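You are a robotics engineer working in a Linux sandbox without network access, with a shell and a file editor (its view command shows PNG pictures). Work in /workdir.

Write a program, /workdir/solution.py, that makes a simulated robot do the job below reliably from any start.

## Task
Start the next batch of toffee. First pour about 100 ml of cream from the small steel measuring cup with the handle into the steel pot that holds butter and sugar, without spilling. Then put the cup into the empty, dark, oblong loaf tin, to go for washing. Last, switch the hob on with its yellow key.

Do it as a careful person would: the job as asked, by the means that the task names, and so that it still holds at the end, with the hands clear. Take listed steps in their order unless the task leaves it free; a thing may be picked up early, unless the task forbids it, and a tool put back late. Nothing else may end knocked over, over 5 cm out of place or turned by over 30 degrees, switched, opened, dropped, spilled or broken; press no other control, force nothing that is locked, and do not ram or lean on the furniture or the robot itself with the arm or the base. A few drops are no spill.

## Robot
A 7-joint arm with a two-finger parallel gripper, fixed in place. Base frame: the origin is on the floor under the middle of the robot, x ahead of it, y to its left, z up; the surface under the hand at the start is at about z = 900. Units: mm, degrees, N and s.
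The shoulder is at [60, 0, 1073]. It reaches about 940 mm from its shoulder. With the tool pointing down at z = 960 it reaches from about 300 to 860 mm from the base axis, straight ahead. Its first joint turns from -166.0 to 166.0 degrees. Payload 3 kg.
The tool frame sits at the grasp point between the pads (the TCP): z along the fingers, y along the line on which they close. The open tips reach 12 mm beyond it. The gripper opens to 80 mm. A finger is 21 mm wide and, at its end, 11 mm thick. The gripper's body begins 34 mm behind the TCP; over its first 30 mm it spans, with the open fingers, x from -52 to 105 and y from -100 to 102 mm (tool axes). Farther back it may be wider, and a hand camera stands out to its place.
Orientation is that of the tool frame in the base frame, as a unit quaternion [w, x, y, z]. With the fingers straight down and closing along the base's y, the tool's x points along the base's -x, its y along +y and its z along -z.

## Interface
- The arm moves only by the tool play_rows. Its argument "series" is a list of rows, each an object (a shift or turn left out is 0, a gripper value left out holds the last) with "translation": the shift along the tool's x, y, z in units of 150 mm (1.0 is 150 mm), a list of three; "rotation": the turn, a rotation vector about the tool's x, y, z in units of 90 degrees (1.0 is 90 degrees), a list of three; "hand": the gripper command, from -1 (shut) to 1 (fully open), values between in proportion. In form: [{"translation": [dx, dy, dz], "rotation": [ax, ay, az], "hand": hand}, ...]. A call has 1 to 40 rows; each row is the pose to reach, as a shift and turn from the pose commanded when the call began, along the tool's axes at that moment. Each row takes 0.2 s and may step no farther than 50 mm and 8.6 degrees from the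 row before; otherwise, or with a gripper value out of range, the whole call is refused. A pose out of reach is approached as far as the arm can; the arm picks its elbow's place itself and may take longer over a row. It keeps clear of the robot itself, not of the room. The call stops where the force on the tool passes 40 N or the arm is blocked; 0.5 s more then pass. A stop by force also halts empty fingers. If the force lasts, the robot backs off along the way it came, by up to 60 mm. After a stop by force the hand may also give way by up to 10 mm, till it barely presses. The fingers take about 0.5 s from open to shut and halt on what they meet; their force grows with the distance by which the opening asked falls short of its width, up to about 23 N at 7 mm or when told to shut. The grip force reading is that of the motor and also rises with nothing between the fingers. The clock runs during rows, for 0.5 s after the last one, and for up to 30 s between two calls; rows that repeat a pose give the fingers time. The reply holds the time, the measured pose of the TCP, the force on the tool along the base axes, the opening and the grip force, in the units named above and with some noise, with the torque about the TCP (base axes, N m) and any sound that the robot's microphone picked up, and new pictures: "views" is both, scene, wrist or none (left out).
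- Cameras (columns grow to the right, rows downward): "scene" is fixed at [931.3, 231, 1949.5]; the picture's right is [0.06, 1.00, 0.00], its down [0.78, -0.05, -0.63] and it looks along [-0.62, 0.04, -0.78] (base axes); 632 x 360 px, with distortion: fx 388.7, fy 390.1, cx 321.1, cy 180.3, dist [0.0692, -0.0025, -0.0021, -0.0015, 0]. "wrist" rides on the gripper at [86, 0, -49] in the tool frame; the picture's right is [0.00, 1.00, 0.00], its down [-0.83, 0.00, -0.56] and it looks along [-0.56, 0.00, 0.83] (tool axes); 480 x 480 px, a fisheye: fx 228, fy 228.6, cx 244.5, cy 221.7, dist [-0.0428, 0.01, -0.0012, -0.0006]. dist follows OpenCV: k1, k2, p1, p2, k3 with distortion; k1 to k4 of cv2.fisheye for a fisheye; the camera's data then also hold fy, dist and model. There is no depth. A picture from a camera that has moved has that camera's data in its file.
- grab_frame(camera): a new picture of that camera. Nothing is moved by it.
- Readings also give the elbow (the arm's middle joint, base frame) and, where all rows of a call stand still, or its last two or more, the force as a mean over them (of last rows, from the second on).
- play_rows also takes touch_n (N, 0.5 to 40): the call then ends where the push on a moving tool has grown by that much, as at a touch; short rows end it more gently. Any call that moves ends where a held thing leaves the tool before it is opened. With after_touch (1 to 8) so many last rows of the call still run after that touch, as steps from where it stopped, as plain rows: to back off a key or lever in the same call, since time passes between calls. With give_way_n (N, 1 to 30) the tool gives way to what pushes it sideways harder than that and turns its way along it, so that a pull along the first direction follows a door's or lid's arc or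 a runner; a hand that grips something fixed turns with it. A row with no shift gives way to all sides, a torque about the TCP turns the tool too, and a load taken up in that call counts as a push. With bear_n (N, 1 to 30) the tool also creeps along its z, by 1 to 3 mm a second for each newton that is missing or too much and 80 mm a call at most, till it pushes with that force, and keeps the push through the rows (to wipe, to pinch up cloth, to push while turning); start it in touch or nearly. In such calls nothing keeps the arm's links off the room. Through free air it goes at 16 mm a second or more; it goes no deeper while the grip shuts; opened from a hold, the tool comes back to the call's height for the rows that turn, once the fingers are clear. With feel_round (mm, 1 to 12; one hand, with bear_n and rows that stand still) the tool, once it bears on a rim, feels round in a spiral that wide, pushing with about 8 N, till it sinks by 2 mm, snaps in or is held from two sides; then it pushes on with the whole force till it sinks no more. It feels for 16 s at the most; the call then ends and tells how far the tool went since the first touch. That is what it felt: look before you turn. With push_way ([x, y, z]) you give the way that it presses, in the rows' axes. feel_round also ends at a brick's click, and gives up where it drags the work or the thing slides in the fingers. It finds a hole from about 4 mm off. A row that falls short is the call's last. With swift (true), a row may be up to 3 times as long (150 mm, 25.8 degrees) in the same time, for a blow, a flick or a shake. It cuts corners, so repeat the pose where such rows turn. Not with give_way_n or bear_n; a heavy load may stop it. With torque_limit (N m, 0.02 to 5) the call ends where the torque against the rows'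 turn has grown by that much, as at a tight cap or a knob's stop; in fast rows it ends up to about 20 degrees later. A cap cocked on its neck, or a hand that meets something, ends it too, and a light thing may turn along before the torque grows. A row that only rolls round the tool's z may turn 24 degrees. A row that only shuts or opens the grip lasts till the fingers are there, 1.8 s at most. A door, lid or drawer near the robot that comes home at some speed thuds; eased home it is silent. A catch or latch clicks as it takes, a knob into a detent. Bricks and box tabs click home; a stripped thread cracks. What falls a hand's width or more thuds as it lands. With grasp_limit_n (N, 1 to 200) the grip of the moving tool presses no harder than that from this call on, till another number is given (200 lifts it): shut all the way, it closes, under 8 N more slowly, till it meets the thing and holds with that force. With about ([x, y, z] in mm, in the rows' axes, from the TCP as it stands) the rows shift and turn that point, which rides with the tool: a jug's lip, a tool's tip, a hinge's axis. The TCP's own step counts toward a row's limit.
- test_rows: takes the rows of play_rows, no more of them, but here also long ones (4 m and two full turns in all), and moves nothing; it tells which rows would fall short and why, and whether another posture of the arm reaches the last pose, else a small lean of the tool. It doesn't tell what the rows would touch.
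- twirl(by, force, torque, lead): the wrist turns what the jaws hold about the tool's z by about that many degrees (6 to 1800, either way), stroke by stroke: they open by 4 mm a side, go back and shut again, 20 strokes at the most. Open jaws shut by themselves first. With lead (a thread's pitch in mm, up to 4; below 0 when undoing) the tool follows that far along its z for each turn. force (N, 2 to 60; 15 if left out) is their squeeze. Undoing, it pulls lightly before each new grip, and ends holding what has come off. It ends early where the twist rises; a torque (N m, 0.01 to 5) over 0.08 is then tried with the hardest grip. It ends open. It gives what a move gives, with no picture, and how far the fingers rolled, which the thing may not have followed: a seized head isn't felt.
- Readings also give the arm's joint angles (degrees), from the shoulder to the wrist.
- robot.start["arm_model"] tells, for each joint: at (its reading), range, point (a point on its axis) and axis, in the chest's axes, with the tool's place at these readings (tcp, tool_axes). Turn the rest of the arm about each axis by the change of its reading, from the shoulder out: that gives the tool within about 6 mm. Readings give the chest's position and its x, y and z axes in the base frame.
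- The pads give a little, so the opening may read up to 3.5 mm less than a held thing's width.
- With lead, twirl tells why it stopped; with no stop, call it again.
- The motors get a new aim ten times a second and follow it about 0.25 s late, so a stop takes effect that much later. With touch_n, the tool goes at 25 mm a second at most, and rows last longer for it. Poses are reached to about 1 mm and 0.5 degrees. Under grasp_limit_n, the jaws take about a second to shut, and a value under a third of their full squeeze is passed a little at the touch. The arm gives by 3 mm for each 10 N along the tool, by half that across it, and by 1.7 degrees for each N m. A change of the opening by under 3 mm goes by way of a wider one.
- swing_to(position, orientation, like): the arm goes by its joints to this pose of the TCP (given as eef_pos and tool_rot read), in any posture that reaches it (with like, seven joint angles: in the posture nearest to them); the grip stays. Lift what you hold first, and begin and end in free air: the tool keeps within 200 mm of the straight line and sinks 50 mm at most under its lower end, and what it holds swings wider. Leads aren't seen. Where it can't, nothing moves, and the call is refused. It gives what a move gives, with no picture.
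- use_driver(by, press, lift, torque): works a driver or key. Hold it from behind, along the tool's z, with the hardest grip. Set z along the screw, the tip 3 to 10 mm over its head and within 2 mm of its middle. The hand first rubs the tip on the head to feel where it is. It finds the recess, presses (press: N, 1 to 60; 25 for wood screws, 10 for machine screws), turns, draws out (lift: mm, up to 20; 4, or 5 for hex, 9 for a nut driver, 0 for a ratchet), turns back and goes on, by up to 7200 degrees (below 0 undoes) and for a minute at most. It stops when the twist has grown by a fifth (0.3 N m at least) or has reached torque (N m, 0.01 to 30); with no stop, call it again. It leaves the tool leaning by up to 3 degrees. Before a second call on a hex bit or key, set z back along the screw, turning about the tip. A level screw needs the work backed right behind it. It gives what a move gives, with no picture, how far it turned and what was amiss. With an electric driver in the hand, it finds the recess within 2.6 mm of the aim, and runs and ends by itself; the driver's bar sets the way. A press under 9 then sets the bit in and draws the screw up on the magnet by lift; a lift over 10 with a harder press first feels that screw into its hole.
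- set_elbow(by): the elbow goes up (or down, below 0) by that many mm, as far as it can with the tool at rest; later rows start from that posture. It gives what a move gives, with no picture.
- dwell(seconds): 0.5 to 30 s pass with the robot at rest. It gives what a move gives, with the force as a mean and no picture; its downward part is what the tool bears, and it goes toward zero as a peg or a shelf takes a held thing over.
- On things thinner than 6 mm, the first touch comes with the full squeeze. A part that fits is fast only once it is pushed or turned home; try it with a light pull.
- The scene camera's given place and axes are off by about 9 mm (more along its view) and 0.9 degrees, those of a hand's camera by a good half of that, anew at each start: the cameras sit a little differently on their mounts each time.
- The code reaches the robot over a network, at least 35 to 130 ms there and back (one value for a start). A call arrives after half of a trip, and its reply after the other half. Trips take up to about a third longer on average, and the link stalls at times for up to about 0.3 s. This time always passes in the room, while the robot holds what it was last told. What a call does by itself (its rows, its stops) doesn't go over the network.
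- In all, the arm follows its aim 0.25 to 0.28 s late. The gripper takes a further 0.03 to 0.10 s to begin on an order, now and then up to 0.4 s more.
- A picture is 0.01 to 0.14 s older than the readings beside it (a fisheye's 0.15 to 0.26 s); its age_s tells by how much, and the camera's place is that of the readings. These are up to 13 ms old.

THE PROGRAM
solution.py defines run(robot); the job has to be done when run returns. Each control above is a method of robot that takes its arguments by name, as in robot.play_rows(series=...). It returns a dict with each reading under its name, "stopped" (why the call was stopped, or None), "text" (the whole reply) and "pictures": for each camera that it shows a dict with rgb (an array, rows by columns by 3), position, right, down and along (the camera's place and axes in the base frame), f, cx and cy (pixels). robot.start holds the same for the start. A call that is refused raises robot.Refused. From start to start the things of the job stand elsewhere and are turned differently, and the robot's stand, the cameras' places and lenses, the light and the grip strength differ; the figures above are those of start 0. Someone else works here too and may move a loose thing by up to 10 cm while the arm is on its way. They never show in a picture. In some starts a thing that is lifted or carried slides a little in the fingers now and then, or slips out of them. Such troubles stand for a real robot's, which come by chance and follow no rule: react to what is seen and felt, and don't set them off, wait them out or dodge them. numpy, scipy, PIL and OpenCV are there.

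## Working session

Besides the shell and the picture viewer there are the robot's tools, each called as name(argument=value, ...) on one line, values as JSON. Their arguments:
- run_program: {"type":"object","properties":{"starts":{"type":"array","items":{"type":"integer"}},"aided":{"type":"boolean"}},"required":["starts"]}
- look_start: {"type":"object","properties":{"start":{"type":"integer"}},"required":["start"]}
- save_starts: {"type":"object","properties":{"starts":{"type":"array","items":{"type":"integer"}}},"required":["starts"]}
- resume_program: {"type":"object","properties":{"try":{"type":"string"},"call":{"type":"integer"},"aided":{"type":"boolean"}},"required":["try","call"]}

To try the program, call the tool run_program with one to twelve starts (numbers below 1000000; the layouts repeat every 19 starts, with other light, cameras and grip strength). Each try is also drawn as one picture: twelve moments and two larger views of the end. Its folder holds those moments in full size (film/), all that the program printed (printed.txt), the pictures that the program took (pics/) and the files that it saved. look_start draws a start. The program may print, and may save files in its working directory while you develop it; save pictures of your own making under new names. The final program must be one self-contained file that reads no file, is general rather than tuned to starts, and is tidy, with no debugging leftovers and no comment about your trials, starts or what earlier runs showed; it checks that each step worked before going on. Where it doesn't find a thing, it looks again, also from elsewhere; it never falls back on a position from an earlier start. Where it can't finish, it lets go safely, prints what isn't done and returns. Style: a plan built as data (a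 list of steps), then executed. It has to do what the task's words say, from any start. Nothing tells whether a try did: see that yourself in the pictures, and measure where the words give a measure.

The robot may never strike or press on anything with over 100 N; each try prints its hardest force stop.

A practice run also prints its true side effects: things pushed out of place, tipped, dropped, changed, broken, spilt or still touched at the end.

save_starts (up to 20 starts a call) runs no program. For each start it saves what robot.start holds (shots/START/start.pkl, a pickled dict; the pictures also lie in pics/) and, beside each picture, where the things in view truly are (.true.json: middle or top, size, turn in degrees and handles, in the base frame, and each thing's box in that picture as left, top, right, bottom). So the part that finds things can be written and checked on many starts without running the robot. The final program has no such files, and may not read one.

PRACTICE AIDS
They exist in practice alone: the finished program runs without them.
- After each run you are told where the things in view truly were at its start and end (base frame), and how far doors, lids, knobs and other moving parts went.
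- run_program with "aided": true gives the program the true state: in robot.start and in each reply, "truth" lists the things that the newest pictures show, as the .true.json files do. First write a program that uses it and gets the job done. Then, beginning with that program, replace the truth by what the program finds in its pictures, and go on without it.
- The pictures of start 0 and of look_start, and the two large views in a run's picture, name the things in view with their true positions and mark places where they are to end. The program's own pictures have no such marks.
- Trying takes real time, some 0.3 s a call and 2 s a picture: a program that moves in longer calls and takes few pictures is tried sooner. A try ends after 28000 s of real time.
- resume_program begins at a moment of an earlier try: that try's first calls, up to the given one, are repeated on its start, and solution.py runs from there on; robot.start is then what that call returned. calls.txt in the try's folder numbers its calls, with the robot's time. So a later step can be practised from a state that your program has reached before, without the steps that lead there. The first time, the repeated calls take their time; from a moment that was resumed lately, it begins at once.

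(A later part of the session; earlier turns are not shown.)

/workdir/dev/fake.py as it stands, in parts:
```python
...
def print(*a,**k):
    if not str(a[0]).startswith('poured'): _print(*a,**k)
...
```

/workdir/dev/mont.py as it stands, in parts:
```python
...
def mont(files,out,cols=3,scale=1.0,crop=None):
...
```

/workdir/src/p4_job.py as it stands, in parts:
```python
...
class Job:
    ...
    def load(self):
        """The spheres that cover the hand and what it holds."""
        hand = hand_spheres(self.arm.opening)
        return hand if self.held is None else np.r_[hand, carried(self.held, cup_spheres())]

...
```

```bash
cd /workdir && cat src/p3_vision.py && cat src/p4_job.py
```

```text
# ---------------------------------------------------------------- seeing

def nudge(values):
    """A pose from a shift and a rotation vector."""
    return shift(*values[:3]) @ turn(values[3:], 1)


def line(corners, step, light=0):
    """Edge points (x, y, direction, light) along a polygon; light is 1 if it is lighter on the right, -1 if darker."""
    rows = []
    for a, b in zip(np.array(corners, float), np.array(corners[1:], float)):
        count = max(1, round(np.linalg.norm(b - a) / step))
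        rows += [(*a + (b - a) * (k + 0.5) / count, heading(b - a), light) for k in range(count)]
    return np.array(rows)


def frame(xs, ys, step, light=0, corner=2.0):
    """Edge points round a rectangle, without its corners; light is 1 if it is lighter outside."""
    (x0, x1), (y0, y1), c = xs, ys, corner
    sides = [((x0 + c, y0), (x1 - c, y0)), ((x1, y0 + c), (x1, y1 - c)),
             ((x1 - c, y1), (x0 + c, y1)), ((x0, y1 - c), (x0, y0 + c))]
    return np.concatenate([line(side, step, light) for side in sides])


def ring(radius, count):
    angles = np.linspace(0, 360, count, endpoint=False)
    return np.c_[radius * np.cos(np.radians(angles)), radius * np.sin(np.radians(angles)), angles + 90, 0 * angles]


def tinted(points, light, warm):
    """Spots (x, y, light, warm) that together count this much for being light and for being yellowish."""
    return np.c_[points[:, :2], np.tile([light, warm], (len(points), 1)) / len(points)]


def area(xs, ys):
    return np.array(list(itertools.product(np.linspace(*xs, 7), np.linspace(*ys, 7))))


class Shape:
    """The looks of a thing in the level plane of its top: edges and tinted spots."""

    def __init__(self, edges, tints, cell, turns):
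        self.edges, self.tints = np.concatenate(edges), np.concatenate(tints or [np.empty((0, 4))])
        self.cell, self.turns = cell, turns         # the grain of a search, in mm, and the turns that it tries
        self.points = np.c_[self.edges[:, :2], np.zeros(len(self.edges))]
        angles = np.radians(self.edges[:, 2])
        self.tangents = np.c_[np.cos(angles), np.sin(angles), 0 * angles]
        self.half = int(np.linalg.norm(self.points, axis=1).max() / cell) + 4

    def template(self, yaw):
        """What a top view's features are weighted with, for the thing turned by yaw."""
        double = np.radians(2 * (self.edges[:, 2] + yaw + 90))
        edges = np.c_[self.edges[:, :2], np.c_[np.cos(double), np.sin(double), 0 * double, 0 * double] / len(double)]
        spots = np.r_[edges, np.insert(self.tints, [2, 2], 0, axis=1)]
        cells = np.rint(spots[:, :2] @ turn(Z, yaw)[:2, :2].T / self.cell).astype(int) + self.half
        template = np.zeros((2 * self.half + 1, 2 * self.half + 1, 4), np.float32)
        np.add.at(template, (cells[:, 1], cells[:, 0]), spots[:, 2:])
        return cv2.GaussianBlur(template, (0, 0), 0.6)


DISPLAY = ((-14.0, 13.3), (21.7, 56.7))
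HOB = Shape([frame((-27, 31.5), (-132, 131), 9, 1), frame((-12.5, 12.5), (-118.3, -91.4), 4, -1),
             frame(*DISPLAY, 4, -1), line([(43.5, -128), (43.5, 127)], 12, -1),
             line([(48, -132), (110, -132)], 9, 1), line([(110, 131), (48, 131)], 9, 1)],
            [tinted(area((-9, 9), (-114, -95)), 0.1, 0.4), tinted(area((-20, 25), (-80, 15)), -0.3, -0.4),
             tinted(area((-10, 10), (25, 53)), 0.1, 0), tinted(area((35, 40), (-125, 125)), 0.1, 0)],
            3.0, range(0, 360, 4))
POT_HANDLE = line([(128, -42), (160, -42), (175, -22), (180, 0), (175, 22), (160, 42), (128, 42)], 6)
POT = Shape([ring(POT_RADIUS, 120), POT_HANDLE, POT_HANDLE * (-1, -1, 1, 1)],
            [tinted(area((-70, 70), (-70, 70)), 0, 0.3), tinted(ring(150, 40), 0, -0.3)], 4.0, range(0, 180, 8))
TIN = Shape([frame((-125, 125), (-65, 65), 7, 0, 15), frame((-118, 118), (-57.5, 57.5), 7, 0, 9)],
            [tinted(area((-105, 105), (-45, 45)), -0.1, -0.4)], 2.5, range(0, 180, 3))
CUP_HANDLE = line([(47, -8.3), (85, -8.6), (116, -10), (124, -6), (126, 0), (124, 6), (116, 10), (85, 8.6), (47, 8.3)], 4)
CUP = Shape([ring(40, 64), CUP_HANDLE],
            [tinted(area((-20, 20), (-20, 20)), 0.1, 0.3), tinted(ring(54, 40), -0.1, -0.3)], 2.0, range(0, 360, 4))
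RIM = Shape([ring(40, 96)], [], 2.0, [0])


class View:
    """A picture with its camera. The mount corrects the camera's given pose; blockers are spheres in the way."""

    def __init__(self, picture, mount, blockers):
        self.rgb = cv2.GaussianBlur(picture["rgb"].astype(np.float32), (0, 0), 0.6)
        self.given = shift(*picture["position"])
        self.given[:3, :3] = Rotation.from_matrix(np.transpose([picture[k] for k in ("right", "down", "along")])).as_matrix()
        self.focal, self.middle = np.array([picture["f"], picture["fy"]]), np.array([picture["cx"], picture["cy"]])
        self.dist, self.fisheye = picture["dist"], picture["model"] == "fisheye"
        self.mount, self.blockers = mount, blockers

    def project(self, points, mount=None):
        x, y, z = np.moveaxis(apply(np.linalg.inv(self.given @ nudge(self.mount if mount is None else mount)), points), -1, 0)
        if self.fisheye:
            radius = np.hypot(x, y) + 1e-9
            angle = np.arctan2(radius, z)
            scale = angle * np.polyval([*self.dist[3::-1], 1], angle ** 2) / radius
            return np.stack([x * scale, y * scale], -1) * self.focal + self.middle
        k1, k2, p1, p2, k3 = self.dist
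        x, y = np.clip([x, y] / np.maximum(z, 1), -1.5, 1.5)
        square = x * x + y * y
        scale = np.polyval([k3, k2, k1, 1], square) + 2 * (p1 * y + p2 * x)
        return np.stack([x * scale + p2 * square, y * scale + p1 * square], -1) * self.focal + self.middle

    def sees(self, points):
        """Which points lie in the picture and are not hidden by the hand or what it holds."""
        pixels = self.project(points)
        seen = ((pixels > 3) & (pixels < np.subtract(self.rgb.shape[1::-1], 4))).all(-1)
        if self.fisheye:
            seen &= np.linalg.norm(pixels - self.middle, axis=-1) < len(self.rgb) / 2
        place = apply(self.given, self.mount[:3])
        rays = points - place
        rays /= np.linalg.norm(rays, axis=-1, keepdims=True)
        for *middle, radius in self.blockers:
            towards = middle - place
            seen &= rays @ towards < np.sqrt(max(towards @ towards - radius ** 2, 0))
        return seen

    def colours(self, pixels):
        return cv2.remap(self.rgb, pixels.astype(np.float32), None, cv2.INTER_LINEAR, borderMode=cv2.BORDER_REPLICATE)

    def from_above(self, pose, xs, ys, cell):
        """The picture laid out on the plane of a pose, with a row for each y, and where it is not hidden."""
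        x, y = np.meshgrid(*[low + cell * (np.arange(2 * int((high - low) / cell)) - 0.5) / 2 for low, high in (xs, ys)])
        points = apply(pose, np.stack([x, y, 0 * x], -1))
        colours = cv2.resize(self.colours(self.project(points)), None, fx=0.5, fy=0.5, interpolation=cv2.INTER_AREA)
        return colours, self.sees(points[::2, ::2])

    def features(self, pose, xs, ys, cell):
        """For each cell of a top view: the run of an edge (as a doubled angle), lightness and yellowness."""
        colours, seen = self.from_above(pose, xs, ys, cell)
        if not seen.any():
            return np.zeros((*seen.shape, 4), np.float32)
        light = colours.mean(2)
        warm = (colours[..., 0] + colours[..., 1] - 2 * colours[..., 2]) / (2 * light + 20)
        gx, gy = (cv2.Sobel(colours, cv2.CV_32F, *order, scale=1 / 8) for order in ((1, 0), (0, 1)))
        xx, yy, xy = (gx * gx).mean(2), (gy * gy).mean(2), (gx * gy).mean(2)
        power = xx + yy + EDGE_FLOOR ** 2
        features = np.dstack([(xx - yy) / power, 2 * xy / power,
                              np.tanh(2.5 * np.log((light + 10) / (cv2.blur(light, (61, 61)) + 10))),
                              np.clip((warm - np.median(warm[seen])) / 0.1, 0, 1)])
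        return (features * seen[..., None]).astype(np.float32)

    def edges(self, shape, pose, reach):
        """The picture's edges near those of a shape, within reach pixels: which points, their pixels and normals."""
        points = apply(pose, shape.points)
        pixels = self.project(points)
        tangents = self.project(apply(pose, shape.points + shape.tangents)) - pixels
        tangents /= np.linalg.norm(tangents, axis=1, keepdims=True)
        normals = tangents[:, ::-1] * (-1, 1)
        offsets = np.arange(-reach - 1.5, reach + 1.6, 0.5)
        across = pixels[:, None] + offsets[:, None] * normals[:, None]
        profiles = np.mean([self.colours(across + k * tangents[:, None]) for k in (-1.2, 0, 1.2)], 0)
        slopes = profiles[:, 2:] - profiles[:, :-2]
        light = shape.edges[:, 3:]
        slopes = np.where(light, light * slopes.mean(2), np.sqrt((slopes ** 2).mean(2)))
        before, peak, after, offsets = slopes[:, :-2], slopes[:, 1:-1], slopes[:, 2:], offsets[2:-2]
        strength = np.where((peak >= before) & (peak > after) & (peak > EDGE_FLOOR), peak, 0)
        pick = np.arange(len(pixels)), (np.sqrt(strength) * np.exp(-(offsets / reach) ** 2 / 2)).argmax(1)
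        bend = np.minimum(before[pick] - 2 * peak[pick] + after[pick], -1e-6)
        found = pixels + (offsets[pick[1]] + np.clip((before - after)[pick] / bend, -1, 1) / 4)[:, None] * normals
        good = (strength[pick] > 0) & self.sees(points)
        return good, found[good], normals[good]

    def support(self, shape, pose):
        """The share of a shape's visible edges that the picture bears out."""
        good, found, _ = self.edges(shape, pose, 1.5)
        close = np.linalg.norm(found - self.project(apply(pose, shape.points[good])), axis=1) < 1
        return close.sum() / max(self.sees(apply(pose, shape.points)).sum(), 0.4 * len(good))


def fit(shape, pose, sightings, play, mount_play=(0,) * 6, reaches=(4, 2.5, 1.5)):
    """Fits a shape's pose, and the camera's mount, to sightings (view, rough pose).

    play and mount_play tell how far each of six values may be off. Returns the pose and the mount.
    """
    spread = np.r_[play, mount_play].astype(float)
    free, mount = spread > 0, sightings[0][0].mount
    values = np.r_[np.zeros(6), mount]

    def unpack(x):
        values[free] = x
        return pose @ nudge(values[:6]), values[6:].copy()

    def errors(x):
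        T, trial = unpack(x)
        misses = [((view.project(apply(T, shape.points[good]), trial) - found) * normals).sum(1)
                  for view, good, found, normals in matches]
        return np.r_[np.arcsinh(np.concatenate(misses) / 0.5) / 2, x / spread[free]]

    for reach in reaches:
        matches = [(view, *view.edges(shape, rough, reach)) for view, rough in sightings]
        T, mount[:] = unpack(least_squares(errors, values[free], x_scale=spread[free], max_nfev=25).x)
        sightings = [(view, T) for view, _ in sightings]
    return T


def find(shape, view, place, xs, ys, turns=None, count=4):
    """The likeliest pose of a shape on the plane of place, with its middle in the ranges xs and ys, and its score."""
    margin = shape.half * shape.cell
    features = view.features(place, np.add(xs, (-margin, margin)), np.add(ys, (-margin, margin)), shape.cell)
    turns = shape.turns if turns is None else turns
    scores = np.array([cv2.matchTemplate(features, shape.template(yaw), cv2.TM_CCORR) for yaw in turns])
    best, results = scores.max(0), []
    for _ in range(count):
        row, col = np.unravel_index(best.argmax(), best.shape)
        rough = place @ flat(xs[0] + col * shape.cell, ys[0] + row * shape.cell, 0, turns[scores[:, row, col].argmax()])
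        pose = fit(shape, rough, [(view, rough)], (5, 5, 0, 0, 0, 3))
        results.append((best[row, col] + view.support(shape, pose), pose, best[row, col]))
        cv2.circle(best, (int(col), int(row)), 8, -1, -1)
    return max(results, key=lambda result: result[0]), sorted(r[0] for r in results)


# ---------------------------------------------------------------- the job

HIGH_VIEWS = ((20, 330), (90, 300), (170, 280))     # how far the hand stands short of a target, and above it
NEAR_VIEWS = ((10, 170), (80, 170), (160, 170))
LADEN_VIEWS = ((-60, 210), (0, 230), (70, 250), (140, 260))
STRAIGHT_ON, FROM_ASIDE = (0, 30, -30, 100, -100, 150, -150), (65, -65, 125, -125)      # turns of the hand
SHARES = np.linspace(0, 1, 12)
REGRIP_COST = 30


def bowl_grasps():
    """Ways to take the cup, as a cost and three tool poses in its frame: above, beside and round the bowl.

    The bowl all but fills the open fingers, so they come down beside it and then run in from the side.
    """
    hand, found = hand_spheres(OPEN), []
    for yaw, pitch, side in itertools.product((130, -130, 155, -155, 180, 50, -50, 25, -25, 0), (0, 13, -13), (1, -1)):
        level = turn(Z, yaw) @ shift(z=-GRASP_DEPTH) @ DOWN
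        poses = [level @ shift(x, 0, z) @ turn(Y, pitch) for x, z in ((-RUN_IN, -HOVER), (-side * RUN_IN, 0), (0, 0))]
        spheres = np.concatenate([carried(T, hand) for T in along([shift(z=40) @ poses[1], *poses[1:]], SHARES)])
        if clearance(cup_body(), spheres[:, :3], spheres[:, 3]) > 4:
            found.append((abs(pitch) / 4 + (1 - side), poses))
    return found


class Job:
    """What is known of the things, and the steps of the job."""

    def __init__(self, robot):
        self.arm = Arm(robot)
        self.eyes = Eyes(robot)
        self.hob = self.pot = self.tin = self.cup = None
        self.held = None            # the cup's pose in the tool frame
        self.poured = 0.0

    # ------------------------------------------------------------ getting about and looking

    def obstacles(self):
        pot = self.hob @ shift(*POT_PLACE) if self.pot is None else self.pot
        found = furniture(self.hob) + pot_walls(pot)
        return found if self.tin is None else found + [tin_walls(self.tin)]

    def outwards(self, thing):
        """The level direction from the shoulder to a thing."""
        return turn(Z, heading(thing[:3, 3] - self.arm.kinematics.shoulder))[:3, 0]

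    def load(self):
        """The spheres that cover the hand and what it holds."""
        hand = hand_spheres(self.arm.opening)
        return hand if self.held is None else np.r_[hand, carried(self.held, cup_spheres())]

    def go(self, options):
        """Travels to the best option, high over whatever may stand on the bench."""
        loose = block(self.hob, (-135, 400), (150, 900), (-100, 25))
        speed = FREE if self.held is None else LADEN
        return self.arm.travel(options, self.obstacles(), self.load(), speed, loose)

    def view(self):
        self.arm.play([self.arm.aim], views="wrist")
        return self.eyes.view(self.arm.reading["pictures"]["wrist"], self.arm.pose, self.load())

    def look(self, target, stands, yaws):
        """Goes where the hand camera has a point before it and takes a picture."""
        outwards = heading(target - self.arm.kinematics.shoulder)
        upright = DOWN if self.held is None else levelled(self.held)
        self.go([(2 * rank + abs(yaw) / 40, [flat(*target, outwards + yaw) @ shift(-short, 0, above) @ upright], None)
                 for rank, (short, above) in enumerate(stands) for yaw in yaws])
        return self.view()

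    def seek(self, name, find, targets, stands):
        """Looks at one target after the other, from two sides if need be, until the thing is found."""
        for yaws, target in itertools.product((STRAIGHT_ON, FROM_ASIDE), targets):
            with contextlib.suppress(NoWay):
                pose = find(self.look(target, stands, yaws))
                if pose is not None:
                    return pose
        raise Trouble(f"the {name} is nowhere to be seen")

    def bench_spots(self):
        return list(apply(self.hob, [(60, y, -20) for y in (430, 680, 220)]))

    def find_cup(self):
        """Finds the cup from high up, then makes sure of it from nearby."""
        def find(view):
            return self.eyes.cup(view, self.hob)
        rough = find(self.view())
        if rough is None:
            rough = self.seek("cup", find, self.bench_spots(), HIGH_VIEWS)
        self.cup = self.seek("cup", find, [rough[:3, 3], *self.bench_spots()], NEAR_VIEWS)

    def find_tin(self, stands):
        last_seen = [] if self.tin is None else [self.tin[:3, 3]]
        self.tin = self.seek("tin", lambda view: self.eyes.tin(view, self.hob), last_seen + self.bench_spots(), stands)

    def find_pot(self):
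        middle = apply(self.hob, POT_PLACE)
        self.pot = self.seek("pot", lambda view: self.eyes.pot(view, self.hob), [middle], ((130, 190), (200, 170)))

    # ------------------------------------------------------------ the steps

    def survey(self):
        """Finds the hob, measures on it how the hand camera sits, and finds the pot and the tin."""
        self.arm.grip(OPEN)
        self.hob = self.first_sight_of_hob()
        views = []
        for stands, yaws in (([(60, 320)], (0, 20, -20)), ([(110, 180)], (-45, -30)), ([(110, 180)], (45, 30))):
            views.append(self.look(self.hob[:3, 3], stands, yaws))
            self.hob = self.eyes.calibrate(views, self.hob)
        self.pot = self.eyes.pot(views[0], self.hob)
        if self.pot is None:
            self.find_pot()
        self.find_tin(HIGH_VIEWS)

    def first_sight_of_hob(self):
        """The hob's rough pose from the first pictures, or else from a sweep with the hand close to the robot."""
        hob = self.eyes.hob(self.eyes.first_views(self.arm.pose, self.load()))
        for azimuth in (30, 0, -30, 60):
            if hob is None:
                self.arm.move([turn(Z, azimuth) @ shift(400, 0, 1350) @ DOWN], FREE)
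                hob = self.eyes.hob([self.view()])
        if hob is None:
            raise Trouble("the hob is nowhere to be seen")
        return hob

    def pick_up(self):
        """Takes the cup round its bowl, in the way that will let it go into the tin best."""
        self.arm.grip(OPEN)
        self.find_cup()
        grasps = []
        for cost, poses in bowl_grasps():
            places = self.places_in_tin(np.linalg.inv(poses[-1]))
            grasps.append((cost + min([place[0] for place in places], default=REGRIP_COST), poses))
        for _ in range(4):
            _, beside, grasp = self.go([(cost, self.cup @ poses, poses) for cost, poses in grasps])
            expected, self.cup = self.cup, self.eyes.cup(self.view(), self.hob)
            if self.cup is None:
                self.find_cup()
            elif max(gap(expected, self.cup)) < 8:
                break
        else:
            raise Trouble("the cup does not stay where it is seen")
        self.arm.move([shift(z=HOVER) @ self.cup @ beside, shift(z=40) @ self.cup @ beside], FINE)
        if self.arm.glide([self.cup @ beside], FINE, touch_n=3) or self.arm.glide([self.cup @ grasp], CREEP, touch_n=6):
            raise Trouble("the fingers met something beside the cup")
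        self.arm.grip(0)
        self.held = np.linalg.inv(grasp)
        self.check_hold()
        if abs((grasp @ self.held)[:2, 3]).max() > 8:
            raise Trouble("the fingers are off the cup's middle")
        self.arm.move([shift(z=110) @ self.arm.aim], FINE)

    def check_hold(self):
        """Takes note of how far the cup has slid and tipped in the fingers."""
        if self.arm.opening < 2 * CUP_RADIUS - 12:
            raise Dropped("the cup is no longer in the fingers")
        self.held = self.eyes.held_cup(self.view(), self.held)

    def pouring_pose(self, yaw, short, tilt):
        """The tool's pose with the cup tipped away from the hand camera, its lip over the pot."""
        upright = levelled(self.held)
        lip = apply(upright @ self.held, (0, 0, 0)) + CUP_RADIUS * X
        T = turn(Z, yaw) @ turn(Y, tilt) @ shift(*-lip) @ upright
        load = carried(T, self.load())
        x, y, _ = self.pot[:3, 3] - short * self.outwards(self.pot) - 10 * turn(Z, yaw)[:3, 0]
        return shift(x, y, POT_Z + 22 - min(load[:, 2] - load[:, 3])) @ T

    def pour(self):
        """Tips the cup over the pot in stages, weighing it after each, until the portion has left it."""
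        if self.poured > PORTION - 8:
            return
        if self.held is None:
            self.pick_up()
        way = self.go([(short / 10, [self.pouring_pose(yaw, short, t) for t in range(0, 81, 16)], (yaw, short))
                       for yaw in range(0, 360, 30) for short in (5, 30, 50)])
        self.check_hold()

        def tip(start, end, speed):
            self.arm.move([self.pouring_pose(*way, t) for t in np.linspace(start, end, 6)], speed)
        self.arm.move([self.pouring_pose(*way, 0)], FINE)
        before, tilt = self.arm.rest(25) + self.poured * CREAM_WEIGHT, 0.0
        wanted = np.interp(PORTION - self.poured, np.subtract(HOLDS[0], HOLDS), TILTS) - 10
        while self.poured < PORTION - 5 and tilt < TILTS[-1]:
            tip(tilt, wanted, (50, 6))
            self.arm.rest(2)
            tilt, self.poured = wanted, (before - self.arm.rest(20)) / CREAM_WEIGHT
            keep = np.interp(tilt, TILTS, HOLDS) - (PORTION - self.poured)
            wanted = np.interp(keep, HOLDS[::-1], TILTS[::-1])
        tip(tilt, 0, (70, 15))
        self.arm.rest(2)
        print(f"poured {self.poured:.0f} ml by weight")
        if self.poured < 0.8 * PORTION:
            raise Trouble("the cup held too little cream")

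    def places_in_tin(self, held):
        """Ways to stand the cup in the tin, as a cost and two tool poses: above the tin and in it.

        Where the tin is far, the hand leans towards the robot and may have to let go a little above the floor.
        """
        outwards, walls, found = self.outwards(self.tin), [tin_walls(self.tin)], []
        axis, grasp, shape = np.cross(outwards, Z), np.linalg.inv(held), cup_spheres()
        load = np.r_[shape, carried(grasp, hand_spheres(OPEN))]
        for end, x, skew in itertools.product((0, 180), (-25, -50), (0, 12, -12)):
            level = self.tin @ turn(Z, end) @ shift(x) @ turn(Z, skew)
            for lean, drop in itertools.product(range(0, 31, 5), (0, 7, 14)):
                cup = shift(*-18 * np.sin(np.radians(lean)) * outwards) @ leaned(level, axis, lean)
                cup[2, 3] += TIN_FLOOR_Z + drop - carried(cup, shape)[:, 2].min()
                poses = [shift(z=110) @ leaned(cup, axis, lean / 3) @ grasp, cup @ grasp]
                if self.arm.kinematics.in_reach(poses[1]) and self.arm.kinematics.in_reach(poses[0]):
                    spheres = carried(cup, load)
                    free = clearance(walls, spheres[:, :3], spheres[:, 3])
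                    if free > LEAST_CLEARANCE:
                        found.append((lean / 2.5 + drop + 2 * max(0, 5 - free) + abs(skew) / 20, poses))
                        if not drop and free > 4:
                            break
        return found

    def put_in_tin(self):
        """Stands the cup on the tin's floor, lets go, and looks whether it is there."""
        if self.held is None and self.cup_is_in_tin():
            return
        for _ in range(4):
            if self.held is None:
                self.pick_up()
            self.find_tin(LADEN_VIEWS)
            self.check_hold()
            try:
                above, place = self.go([(cost, [above, shift(z=4) @ place], (above, place))
                                        for cost, (above, place) in self.places_in_tin(self.held)])
            except NoWay:
                self.set_aside()
                continue
            seen = self.eyes.tin_again(self.view(), self.tin)
            if seen is not None:
                correction, self.tin = seen @ np.linalg.inv(self.tin), seen
                break
        else:
            raise Trouble("the cup cannot be brought over the tin")
        self.set_down(correction @ above, correction @ place)
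        if not self.cup_is_in_tin():
            raise Trouble("the cup is not seen in the tin")

    def cup_is_in_tin(self):
        return any(self.eyes.cup_in_tin(self.look(self.tin[:3, 3], NEAR_VIEWS, yaws), self.tin)
                   for yaws in (STRAIGHT_ON, FROM_ASIDE))

    def set_aside(self):
        """Stands the cup on a roomy spot of the bench, where it can be taken in another way."""
        options = []
        for x, y in itertools.product((-40, 20, 80), range(200, 601, 50)):
            spot = apply(self.hob, (x, y, BENCH_Z + CUP_HEIGHT - HOB_Z))
            room = clearance(self.obstacles()[1:], spot[None], 0)
            for yaw in range(0, 360, 60) if room > 70 else ():
                T = flat(*spot, yaw) @ np.linalg.inv(self.held)
                options.append((max(0, 140 - room) / 3, [shift(z=110) @ T, shift(z=6) @ T], (shift(z=110) @ T, T)))
        self.set_down(*self.go(options))

    def set_down(self, above, place):
        """Lowers the cup until it touches, opens the fingers and draws them off it."""
        self.arm.move([above], FINE)
        self.arm.glide([place, shift(z=-3) @ place], (20, 5), touch_n=2.5)
        if self.arm.pose[2, 3] > place[2, 3] + 20:
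            raise Trouble("the cup met something on its way down")
        self.arm.grip(OPEN)
        self.held = None
        self.arm.move([self.arm.aim @ shift(z=-32)], CREEP)
        self.arm.move([above], FINE)

    def pressing_poses(self):
        """Shut fingers on the yellow key, leaning away from the pot, whose handle hangs over it."""
        key = apply(self.hob, KEY)
        corners = np.array([(x, y, 12) for x in (-9, 9) for y in (-9, 9)], float)
        poses = []
        for side, lean, roll in itertools.product((0, -30), (20, 30), (0, -45, 45, 180)):
            T = turn(Z, heading(self.hob[:3, 0]) + side) @ turn(Y, -lean) @ turn(Z, roll) @ DOWN
            tips = apply(T, corners)
            middle = np.average(tips, 0, np.exp((tips[:, 2].min() - tips[:, 2]) / 1.5))
            poses.append((abs(roll) / 45, shift(*key - (*middle[:2], tips[:, 2].min())) @ T))
        return poses

    def switch_on(self):
        """Presses the yellow key, and again only if the display has not changed."""
        self.arm.grip(0)
        for force in (6, 10, 15):
            before = self.look(self.hob[:3, 3], NEAR_VIEWS[1:], (0, 20, -20))
            stand = self.arm.aim
            self.hob = self.eyes.calibrate([before], self.hob)
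            press = self.go([(cost, [shift(z=60) @ T, shift(z=25) @ T], T) for cost, T in self.pressing_poses()])
            self.arm.move([shift(z=8) @ press], FINE)
            self.arm.glide([shift(z=-6) @ press], (5, 5), touch_n=force)
            clicked = "click" in str(self.arm.reading.get("heard"))
            self.arm.move([shift(z=60) @ press], FINE)
            self.go([(0, [stand], None)])
            if self.eyes.display_changed(before, self.view(), self.hob):
                return
            if clicked:
                raise Trouble("the key clicked but the display shows no change")
        raise Trouble("the key does not answer")
```

```bash
cd /workdir; for f in dev/spy0.py dev/stub.py dev/vt.py dev/t1.py dev/data.py dev/mont.py dev/fake.py dev/fakeall.sh; do echo "#### $f"; cat $f; done
```

```text
#### dev/spy0.py
import pickle, time
class Spy:
    def __init__(s,robot): s.r=robot; s.start=robot.start; s.Refused=robot.Refused; s.log=[]; s.truth={}; s.tag='start'; s.note(robot.start,'start',{})
    def note(s,rep,name,kw):
        for t in rep.get('truth',[]) or []:
            o=s.truth.get(t['name'])
            if o and t['name'] in ('loaf tin','steel pot','measuring cup') and s.tag not in ('held',) and not (t['name']=='measuring cup' and (getattr(s,'holding',0) or t['centre'][2]>935)) and np.linalg.norm(np.subtract(o['centre'],t['centre']))>12: print('  MOVED',t['name'],o['centre'],t['centre'],o['yaw'],t['yaw'],'at',s.tag,rep.get('t'),rep.get('eef_pos'))
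            s.truth[t['name']]=t
        s.log.append(dict({k:v for k,v in rep.items() if k not in('text','truth')},call=name,kw=kw,tag=s.tag,truth={k:v for k,v in s.truth.items() if k in ('loaf tin','steel pot','measuring cup','hob power key')}))
        return rep
    def __getattr__(s,name):
        return lambda **kw: s.note(getattr(s.r,name)(**kw),name,kw)
    def cup(s):
        c=s.truth['measuring cup']; return flat(*c['centre'][:2],952,c['yaw'])@shift(-43.5)
    def tin(s):
        c=s.truth['loaf tin']; return flat(*c['centre'][:2],970,c['yaw'])
    def pot(s):
        c=s.truth['steel pot']; return flat(*c['centre'][:2],1116,c['yaw'])
    def hob(s):
        c=s.truth['hob power key']; return flat(*c['centre'][:2],HOB_Z,s.yaw0+128)@shift(0,104.6)
#### dev/stub.py
class Eyes:
    def __init__(s,robot): s.spy=robot
    def view(s,pic,pose,load): return pose
    def first_views(s,pose,load): return []
    def hob(s,views): return s.spy.hob()
    def calibrate(s,views,hob): return s.spy.hob()
    def pot(s,v,hob): return s.spy.pot()
    def tin(s,v,hob): return s.spy.tin()
    def cup(s,v,hob): return s.spy.cup()
    def tin_again(s,v,tin):
        t=s.spy.tin(); return t if max(gap(t,tin))<8 else None
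    def cup_in_tin(s,v,tin): return 1
    def display_changed(s,a,b,hob): return True
    def held_cup(s,pose,held):
        c=s.spy.truth['measuring cup']; P=np.linalg.inv(pose); a=apply(P,c['centre']); h=apply(P,c['handles'][0])
        def f(x):
            T=shift(*x[:3])@turn(Y,x[3])@turn(Z,x[4])@held
            return np.r_[apply(T,(43.5,0,-26))-a,apply(T,(92,0,-2))-h,(apply(T,(0,0,0))[1])*2]
        x=least_squares(f,np.zeros(5)).x; T=shift(*x[:3])@turn(Y,x[3])@turn(Z,x[4])@held
        print('  held',T[:3,3].round().tolist(),x[3:].round().tolist(),'tilt',c['tilt']); return T
def run(robot):
    spy=Spy(robot); spy.yaw0=spy.truth['steel pot']['yaw']; job=Job(spy)
    try:
        for name in ('survey','pick_up','pour','put_in_tin','switch_on'):
            spy.tag=name; spy.holding=name in('pour','put_in_tin'); getattr(job,name)()
            if name=='pour': print('  w',[l['mean force'][2] for l in spy.log if l['call']=='dwell' and l['kw']['seconds']>5])
            if name=='put_in_tin': c=spy.truth['measuring cup']; print('  in tin',c['tilt'],c['foot_top_z'],(np.linalg.inv(spy.tin())@spy.cup())[:2,3].round())
    except Trouble as e: print('TROUBLE',spy.tag,e)
    pickle.dump(spy.log,open('log.pkl','wb'))
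#### dev/vt.py
import sys,time,pickle,glob; sys.path.insert(0,'/workdir/dev')
from data import *
exec(''.join(open(f'/workdir/src/{f}').read() for f in ('p0_head.py','p1_motion.py','p3_vision.py')))
def world(t):
    p=t['steel pot']; c=t['measuring cup']; n=t['loaf tin']; pot=flat(*p['centre'][:2],1116,p['yaw'])
    return dict(pot=pot,hob=flat(*p['centre'][:2],HOB_Z,p['yaw']+128)@shift(-181),tin=flat(*n['centre'][:2],970,n['yaw']),cup=flat(*c['centre'][:2],c['foot_top_z'][1],c['yaw'])@shift(-43.5))
def tool(l):
    w,x,y,z=l['tool_rot']; T=shift(*l['eef_pos']); T[:3,:3]=Rotation.from_quat([x,y,z,w]).as_matrix(); return T
def blockers(l,held=False):
    h=hand_spheres(l['opening']); h=h[(h[:,0]<30)&(h[:,2]>-50)]
    if held: h=np.r_[h,[(0,0,10,44)]]
    return carried(tool(l),h)
def err(T,W,period=360):
    D=np.linalg.inv(W)@T; return f'({D[0,3]:.1f},{D[1,3]:.1f},{wrap(heading(D[:3,0]),period):.1f})'
#### dev/t1.py
from vt import *
for s in range(19):
    d,t=shot(s); W=world(t); out=[]
    for c in ('scene','wrist'):
        t0=time.time(); v=View(d['pictures'][c],np.zeros(6),blockers(d) if c=='wrist' else [])
        (sc,T,raw),al=find(HOB,v,shift(z=HOB_Z),(100,900),(-700,700),range(-88,89,4))
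        out.append(f'{c} {sc:.2f} {raw:.2f} next {al[-2]:.2f} {err(T,W["hob"])} {time.time()-t0:.1f}s')
    print(s,*out)
#### dev/data.py
import pickle,json,numpy as np
def shot(s):
    d=pickle.load(open(f'/workdir/shots/{s}/start.pkl','rb')); seen={}
    for c in ['scene','wrist']:
        for t in json.load(open(f'/workdir/shots/{s}/pics/000_{c}.true.json'))['things']: seen[t['name']]=t
    return d,seen
def bench(seen):
    pot=seen['steel pot']; a=np.radians(pot['yaw']+128)
    Q=np.array([[np.cos(a),-np.sin(a),0],[np.sin(a),np.cos(a),0],[0,0,1]]); o=np.array(pot['centre'][:2]+[0])
    return Q,o
#### dev/mont.py
import sys,glob
from PIL import Image, ImageDraw
def mont(files,out,cols=3,scale=1.0,crop=None):
    ims=[Image.open(f).convert('RGB') if isinstance(f,str) else Image.fromarray(f) for f in files]
    if crop: ims=[i.crop(crop) for i in ims]
    ims=[i.resize((int(i.width*scale),int(i.height*scale)),Image.LANCZOS) for i in ims]
    w=max(i.width for i in ims);h=max(i.height for i in ims)
    W=Image.new('RGB',(w*cols,h*((len(ims)+cols-1)//cols)))
    for k,i in enumerate(ims):
        W.paste(i,((k%cols)*w,(k//cols)*h))
        ImageDraw.Draw(W).text(((k%cols)*w+3,(k//cols)*h+3),files[k][-28:] if isinstance(files[k],str) else str(k),fill=(255,0,0))
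    W.save(out)
if __name__=='__main__':
    mont(sys.argv[4:],sys.argv[1],int(sys.argv[2]),float(sys.argv[3]))
#### dev/fake.py
"""Kinematic stand-in for the robot, to test the planning offline."""
import sys,copy,time; sys.path.insert(0,'/workdir/dev')
from data import *
exec(''.join(open(f'/workdir/{f}').read() for f in ('src/p0_head.py','src/p1_motion.py','src/p4_job.py')))
class Fake:
    Refused=Exception
    def __init__(s,d):
        s.start=d; s.k=Kinematics(d); s.q=np.array(d['joint angles']); s.T=Arm(s).pose; s.o=80; s.t=0; s.trace=[]; s.w=1.94; s.path=0
    def rep(s,**kw):
        x,y,z,w=Rotation.from_matrix(s.T[:3,:3]).as_quat()
        return {'eef_pos':s.T[:3,3].tolist(),'tool_rot':[w,x,y,z],'joint angles':s.q.tolist(),'opening':s.o,'stopped':None,'pictures':{'wrist':None},'mean force':[0,0,-s.w],'t':s.t,**kw}
    def play_rows(s,series,**kw):
        T0=s.T; prev=T0; assert len(series)<=40
        for r in series:
            S=shift(*np.multiply(r['translation'],150)); S[:3,:3]=Rotation.from_rotvec(np.multiply(r['rotation'],90),degrees=True).as_matrix(); T=T0@S
            g=gap(prev,T); assert g[0]<=50 and g[1]<=8.6,g; prev=T
            q,m=s.k.solve(s.q[None],T[None],8); s.q=q[0]
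            if m[0]>4: print('   MISS',m[0].round(),s.q.round())
            if 'hand' in r: s.o=(r['hand']+1)*40; s.o=78 if (s.o==0 and T[2,3]<945) else s.o
            if s.job.held is not None:
                s.w=min(s.w,0.7+0.0098*np.interp(tilt_of(T@s.job.held),TILTS,HOLDS)); s.path+=g[0]
        s.T=T; s.t+=0.2*len(series)+0.6
        return s.rep()
    def dwell(s,seconds): s.t+=seconds; return s.rep()
class Eyes:
    def __init__(s,robot): s.w=robot.world
    def view(s,*a): return None
    def first_views(s,*a): return []
    def hob(s,*a): return s.w['hob']
    calibrate=hob
    def pot(s,*a): return s.w['pot']
    def tin(s,*a): return s.w['tin']
    tin_again=tin
    def cup_in_tin(s,*a): return True
    def cup(s,*a): return s.w['cup']
    def display_changed(s,*a): return True
    def held_cup(s,v,held): return held
def world(t):
    p=t['steel pot']; c=t['measuring cup']; n=t['loaf tin']; pot=flat(*p['centre'][:2],1116,p['yaw'])
    return dict(pot=pot,hob=flat(*p['centre'][:2],HOB_Z,p['yaw']+128)@shift(-181),tin=flat(*n['centre'][:2],970,n['yaw']),cup=flat(*c['centre'][:2],952,c['yaw'])@shift(-43.5))
def trial(d,w,label):
    r=Fake(d); r.world=w; job=r.job=Job(r); out=[]; t0=time.process_time()
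    tr=job.arm.travel
    def travel(*a,**k):
        i=tr(*a,**k); q,f=job.arm.forecast; out.append(f'{f[1:40].min():.0f}/{f[40:].min():.0f}'+(f'[a{heading(np.linalg.inv(i[2])[:3,0]):.0f},p{tilt_of(i[2]@DOWN):.0f}]' if isinstance(i,list) else str(i) if isinstance(i,tuple) and np.isscalar(i[0]) else '')); return i
    job.arm.travel=travel; lg=job.set_down
    def let_go(a,p): c=p@job.held; out.append(f'lean{tilt_of(c):.0f},drop{carried(c,cup_spheres())[:,2].min()-904:.0f}'); w['cup']=flat(*c[:2,3],952,heading(c[:3,0])); lg(a,p)
    job.set_down=let_go
    try:
        for name in ('survey','pick_up','pour','put_in_tin','switch_on'): out.append('|'); getattr(job,name)()
    except Trouble as e: out.append(f'TROUBLE {name} {e}')
    print(label,' '.join(out),f't{r.t:.0f} path{r.path:.0f} cpu{time.process_time()-t0:.0f}',flush=True)
_print=print
def print(*a,**k):
    if not str(a[0]).startswith('poured'): _print(*a,**k)
if __name__=='__main__':
    for s in map(int,sys.argv[1:]):
        d,t=shot(s); trial(d,world(t),s)
#### dev/fakeall.sh
#!/bin/bash
cd /workdir; export OMP_NUM_THREADS=1 OPENBLAS_NUM_THREADS=1; (python3 dev/fake.py 0 1 2 3 4 5 6 7 8 9 > /tmp/a.txt 2>&1 & python3 dev/fake.py 10 11 12 13 14 15 16 17 18 > /tmp/b.txt 2>&1; wait); cat /tmp/a.txt /tmp/b.txt | sed 's/^\([0-9]*\) |[^|]*|/\1/'
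```

```bash
cd /workdir && cat > dev/t2.py <<'E'
from vt import *
from mont import mont
for s in (0,11):
    L=pickle.load(open(f'/workdir/runs/012_start{s}/log.pkl','rb'))
    P=[l for l in L if l.get('pictures') and 'wrist' in l['pictures']]
    print([(l['tag'],np.round(l['eef_pos']).tolist()) for l in P])
    mont([l['pictures']['wrist']['rgb'] for l in P],f'/tmp/m{s}.png',4,0.8)
E
cd dev && python3 t2.py
```

```text
[('start', [125.0, 312.0, 1453.0]), ('survey', [437.0, 172.0, 1284.0]), ('survey', [382.0, 209.0, 1146.0]), ('survey', [427.0, 108.0, 1144.0]), ('survey', [223.0, 524.0, 1274.0]), ('pick_up', [223.0, 524.0, 1274.0]), ('pick_up', [364.0, 415.0, 1121.0]), ('pick_up', [368.0, 452.0, 1011.0]), ('pick_up', [369.0, 422.0, 936.0]), ('pour', [619.0, 266.0, 1173.0]), ('put_in_tin', [80.0, 674.0, 1180.0]), ('put_in_tin', [80.0, 674.0, 1180.0]), ('put_in_tin', [72.0, 609.0, 1052.0]), ('put_in_tin', [52.0, 611.0, 1140.0]), ('switch_on', [418.0, 164.0, 1135.0]), ('switch_on', [419.0, 164.0, 1133.0])]
[('start', [135.0, 360.0, 1384.0]), ('survey', [441.0, 236.0, 1284.0]), ('survey', [382.0, 264.0, 1145.0]), ('survey', [439.0, 171.0, 1145.0]), ('survey', [224.0, 595.0, 1275.0]), ('pick_up', [224.0, 595.0, 1275.0]), ('pick_up', [348.0, 606.0, 1122.0]), ('pick_up', [383.0, 708.0, 1011.0]), ('pick_up', [383.0, 678.0, 937.0]), ('pour', [552.0, 403.0, 1175.0]), ('put_in_tin', [140.0, 695.0, 1220.0]), ('put_in_tin', [140.0, 695.0, 1220.0]), ('put_in_tin', [102.0, 756.0, 1065.0]), ('put_in_tin', [139.0, 686.0, 1140.0]), ('switch_on', [424.0, 228.0, 1138.0]), ('switch_on', [423.0, 225.0, 1134.0])]
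```

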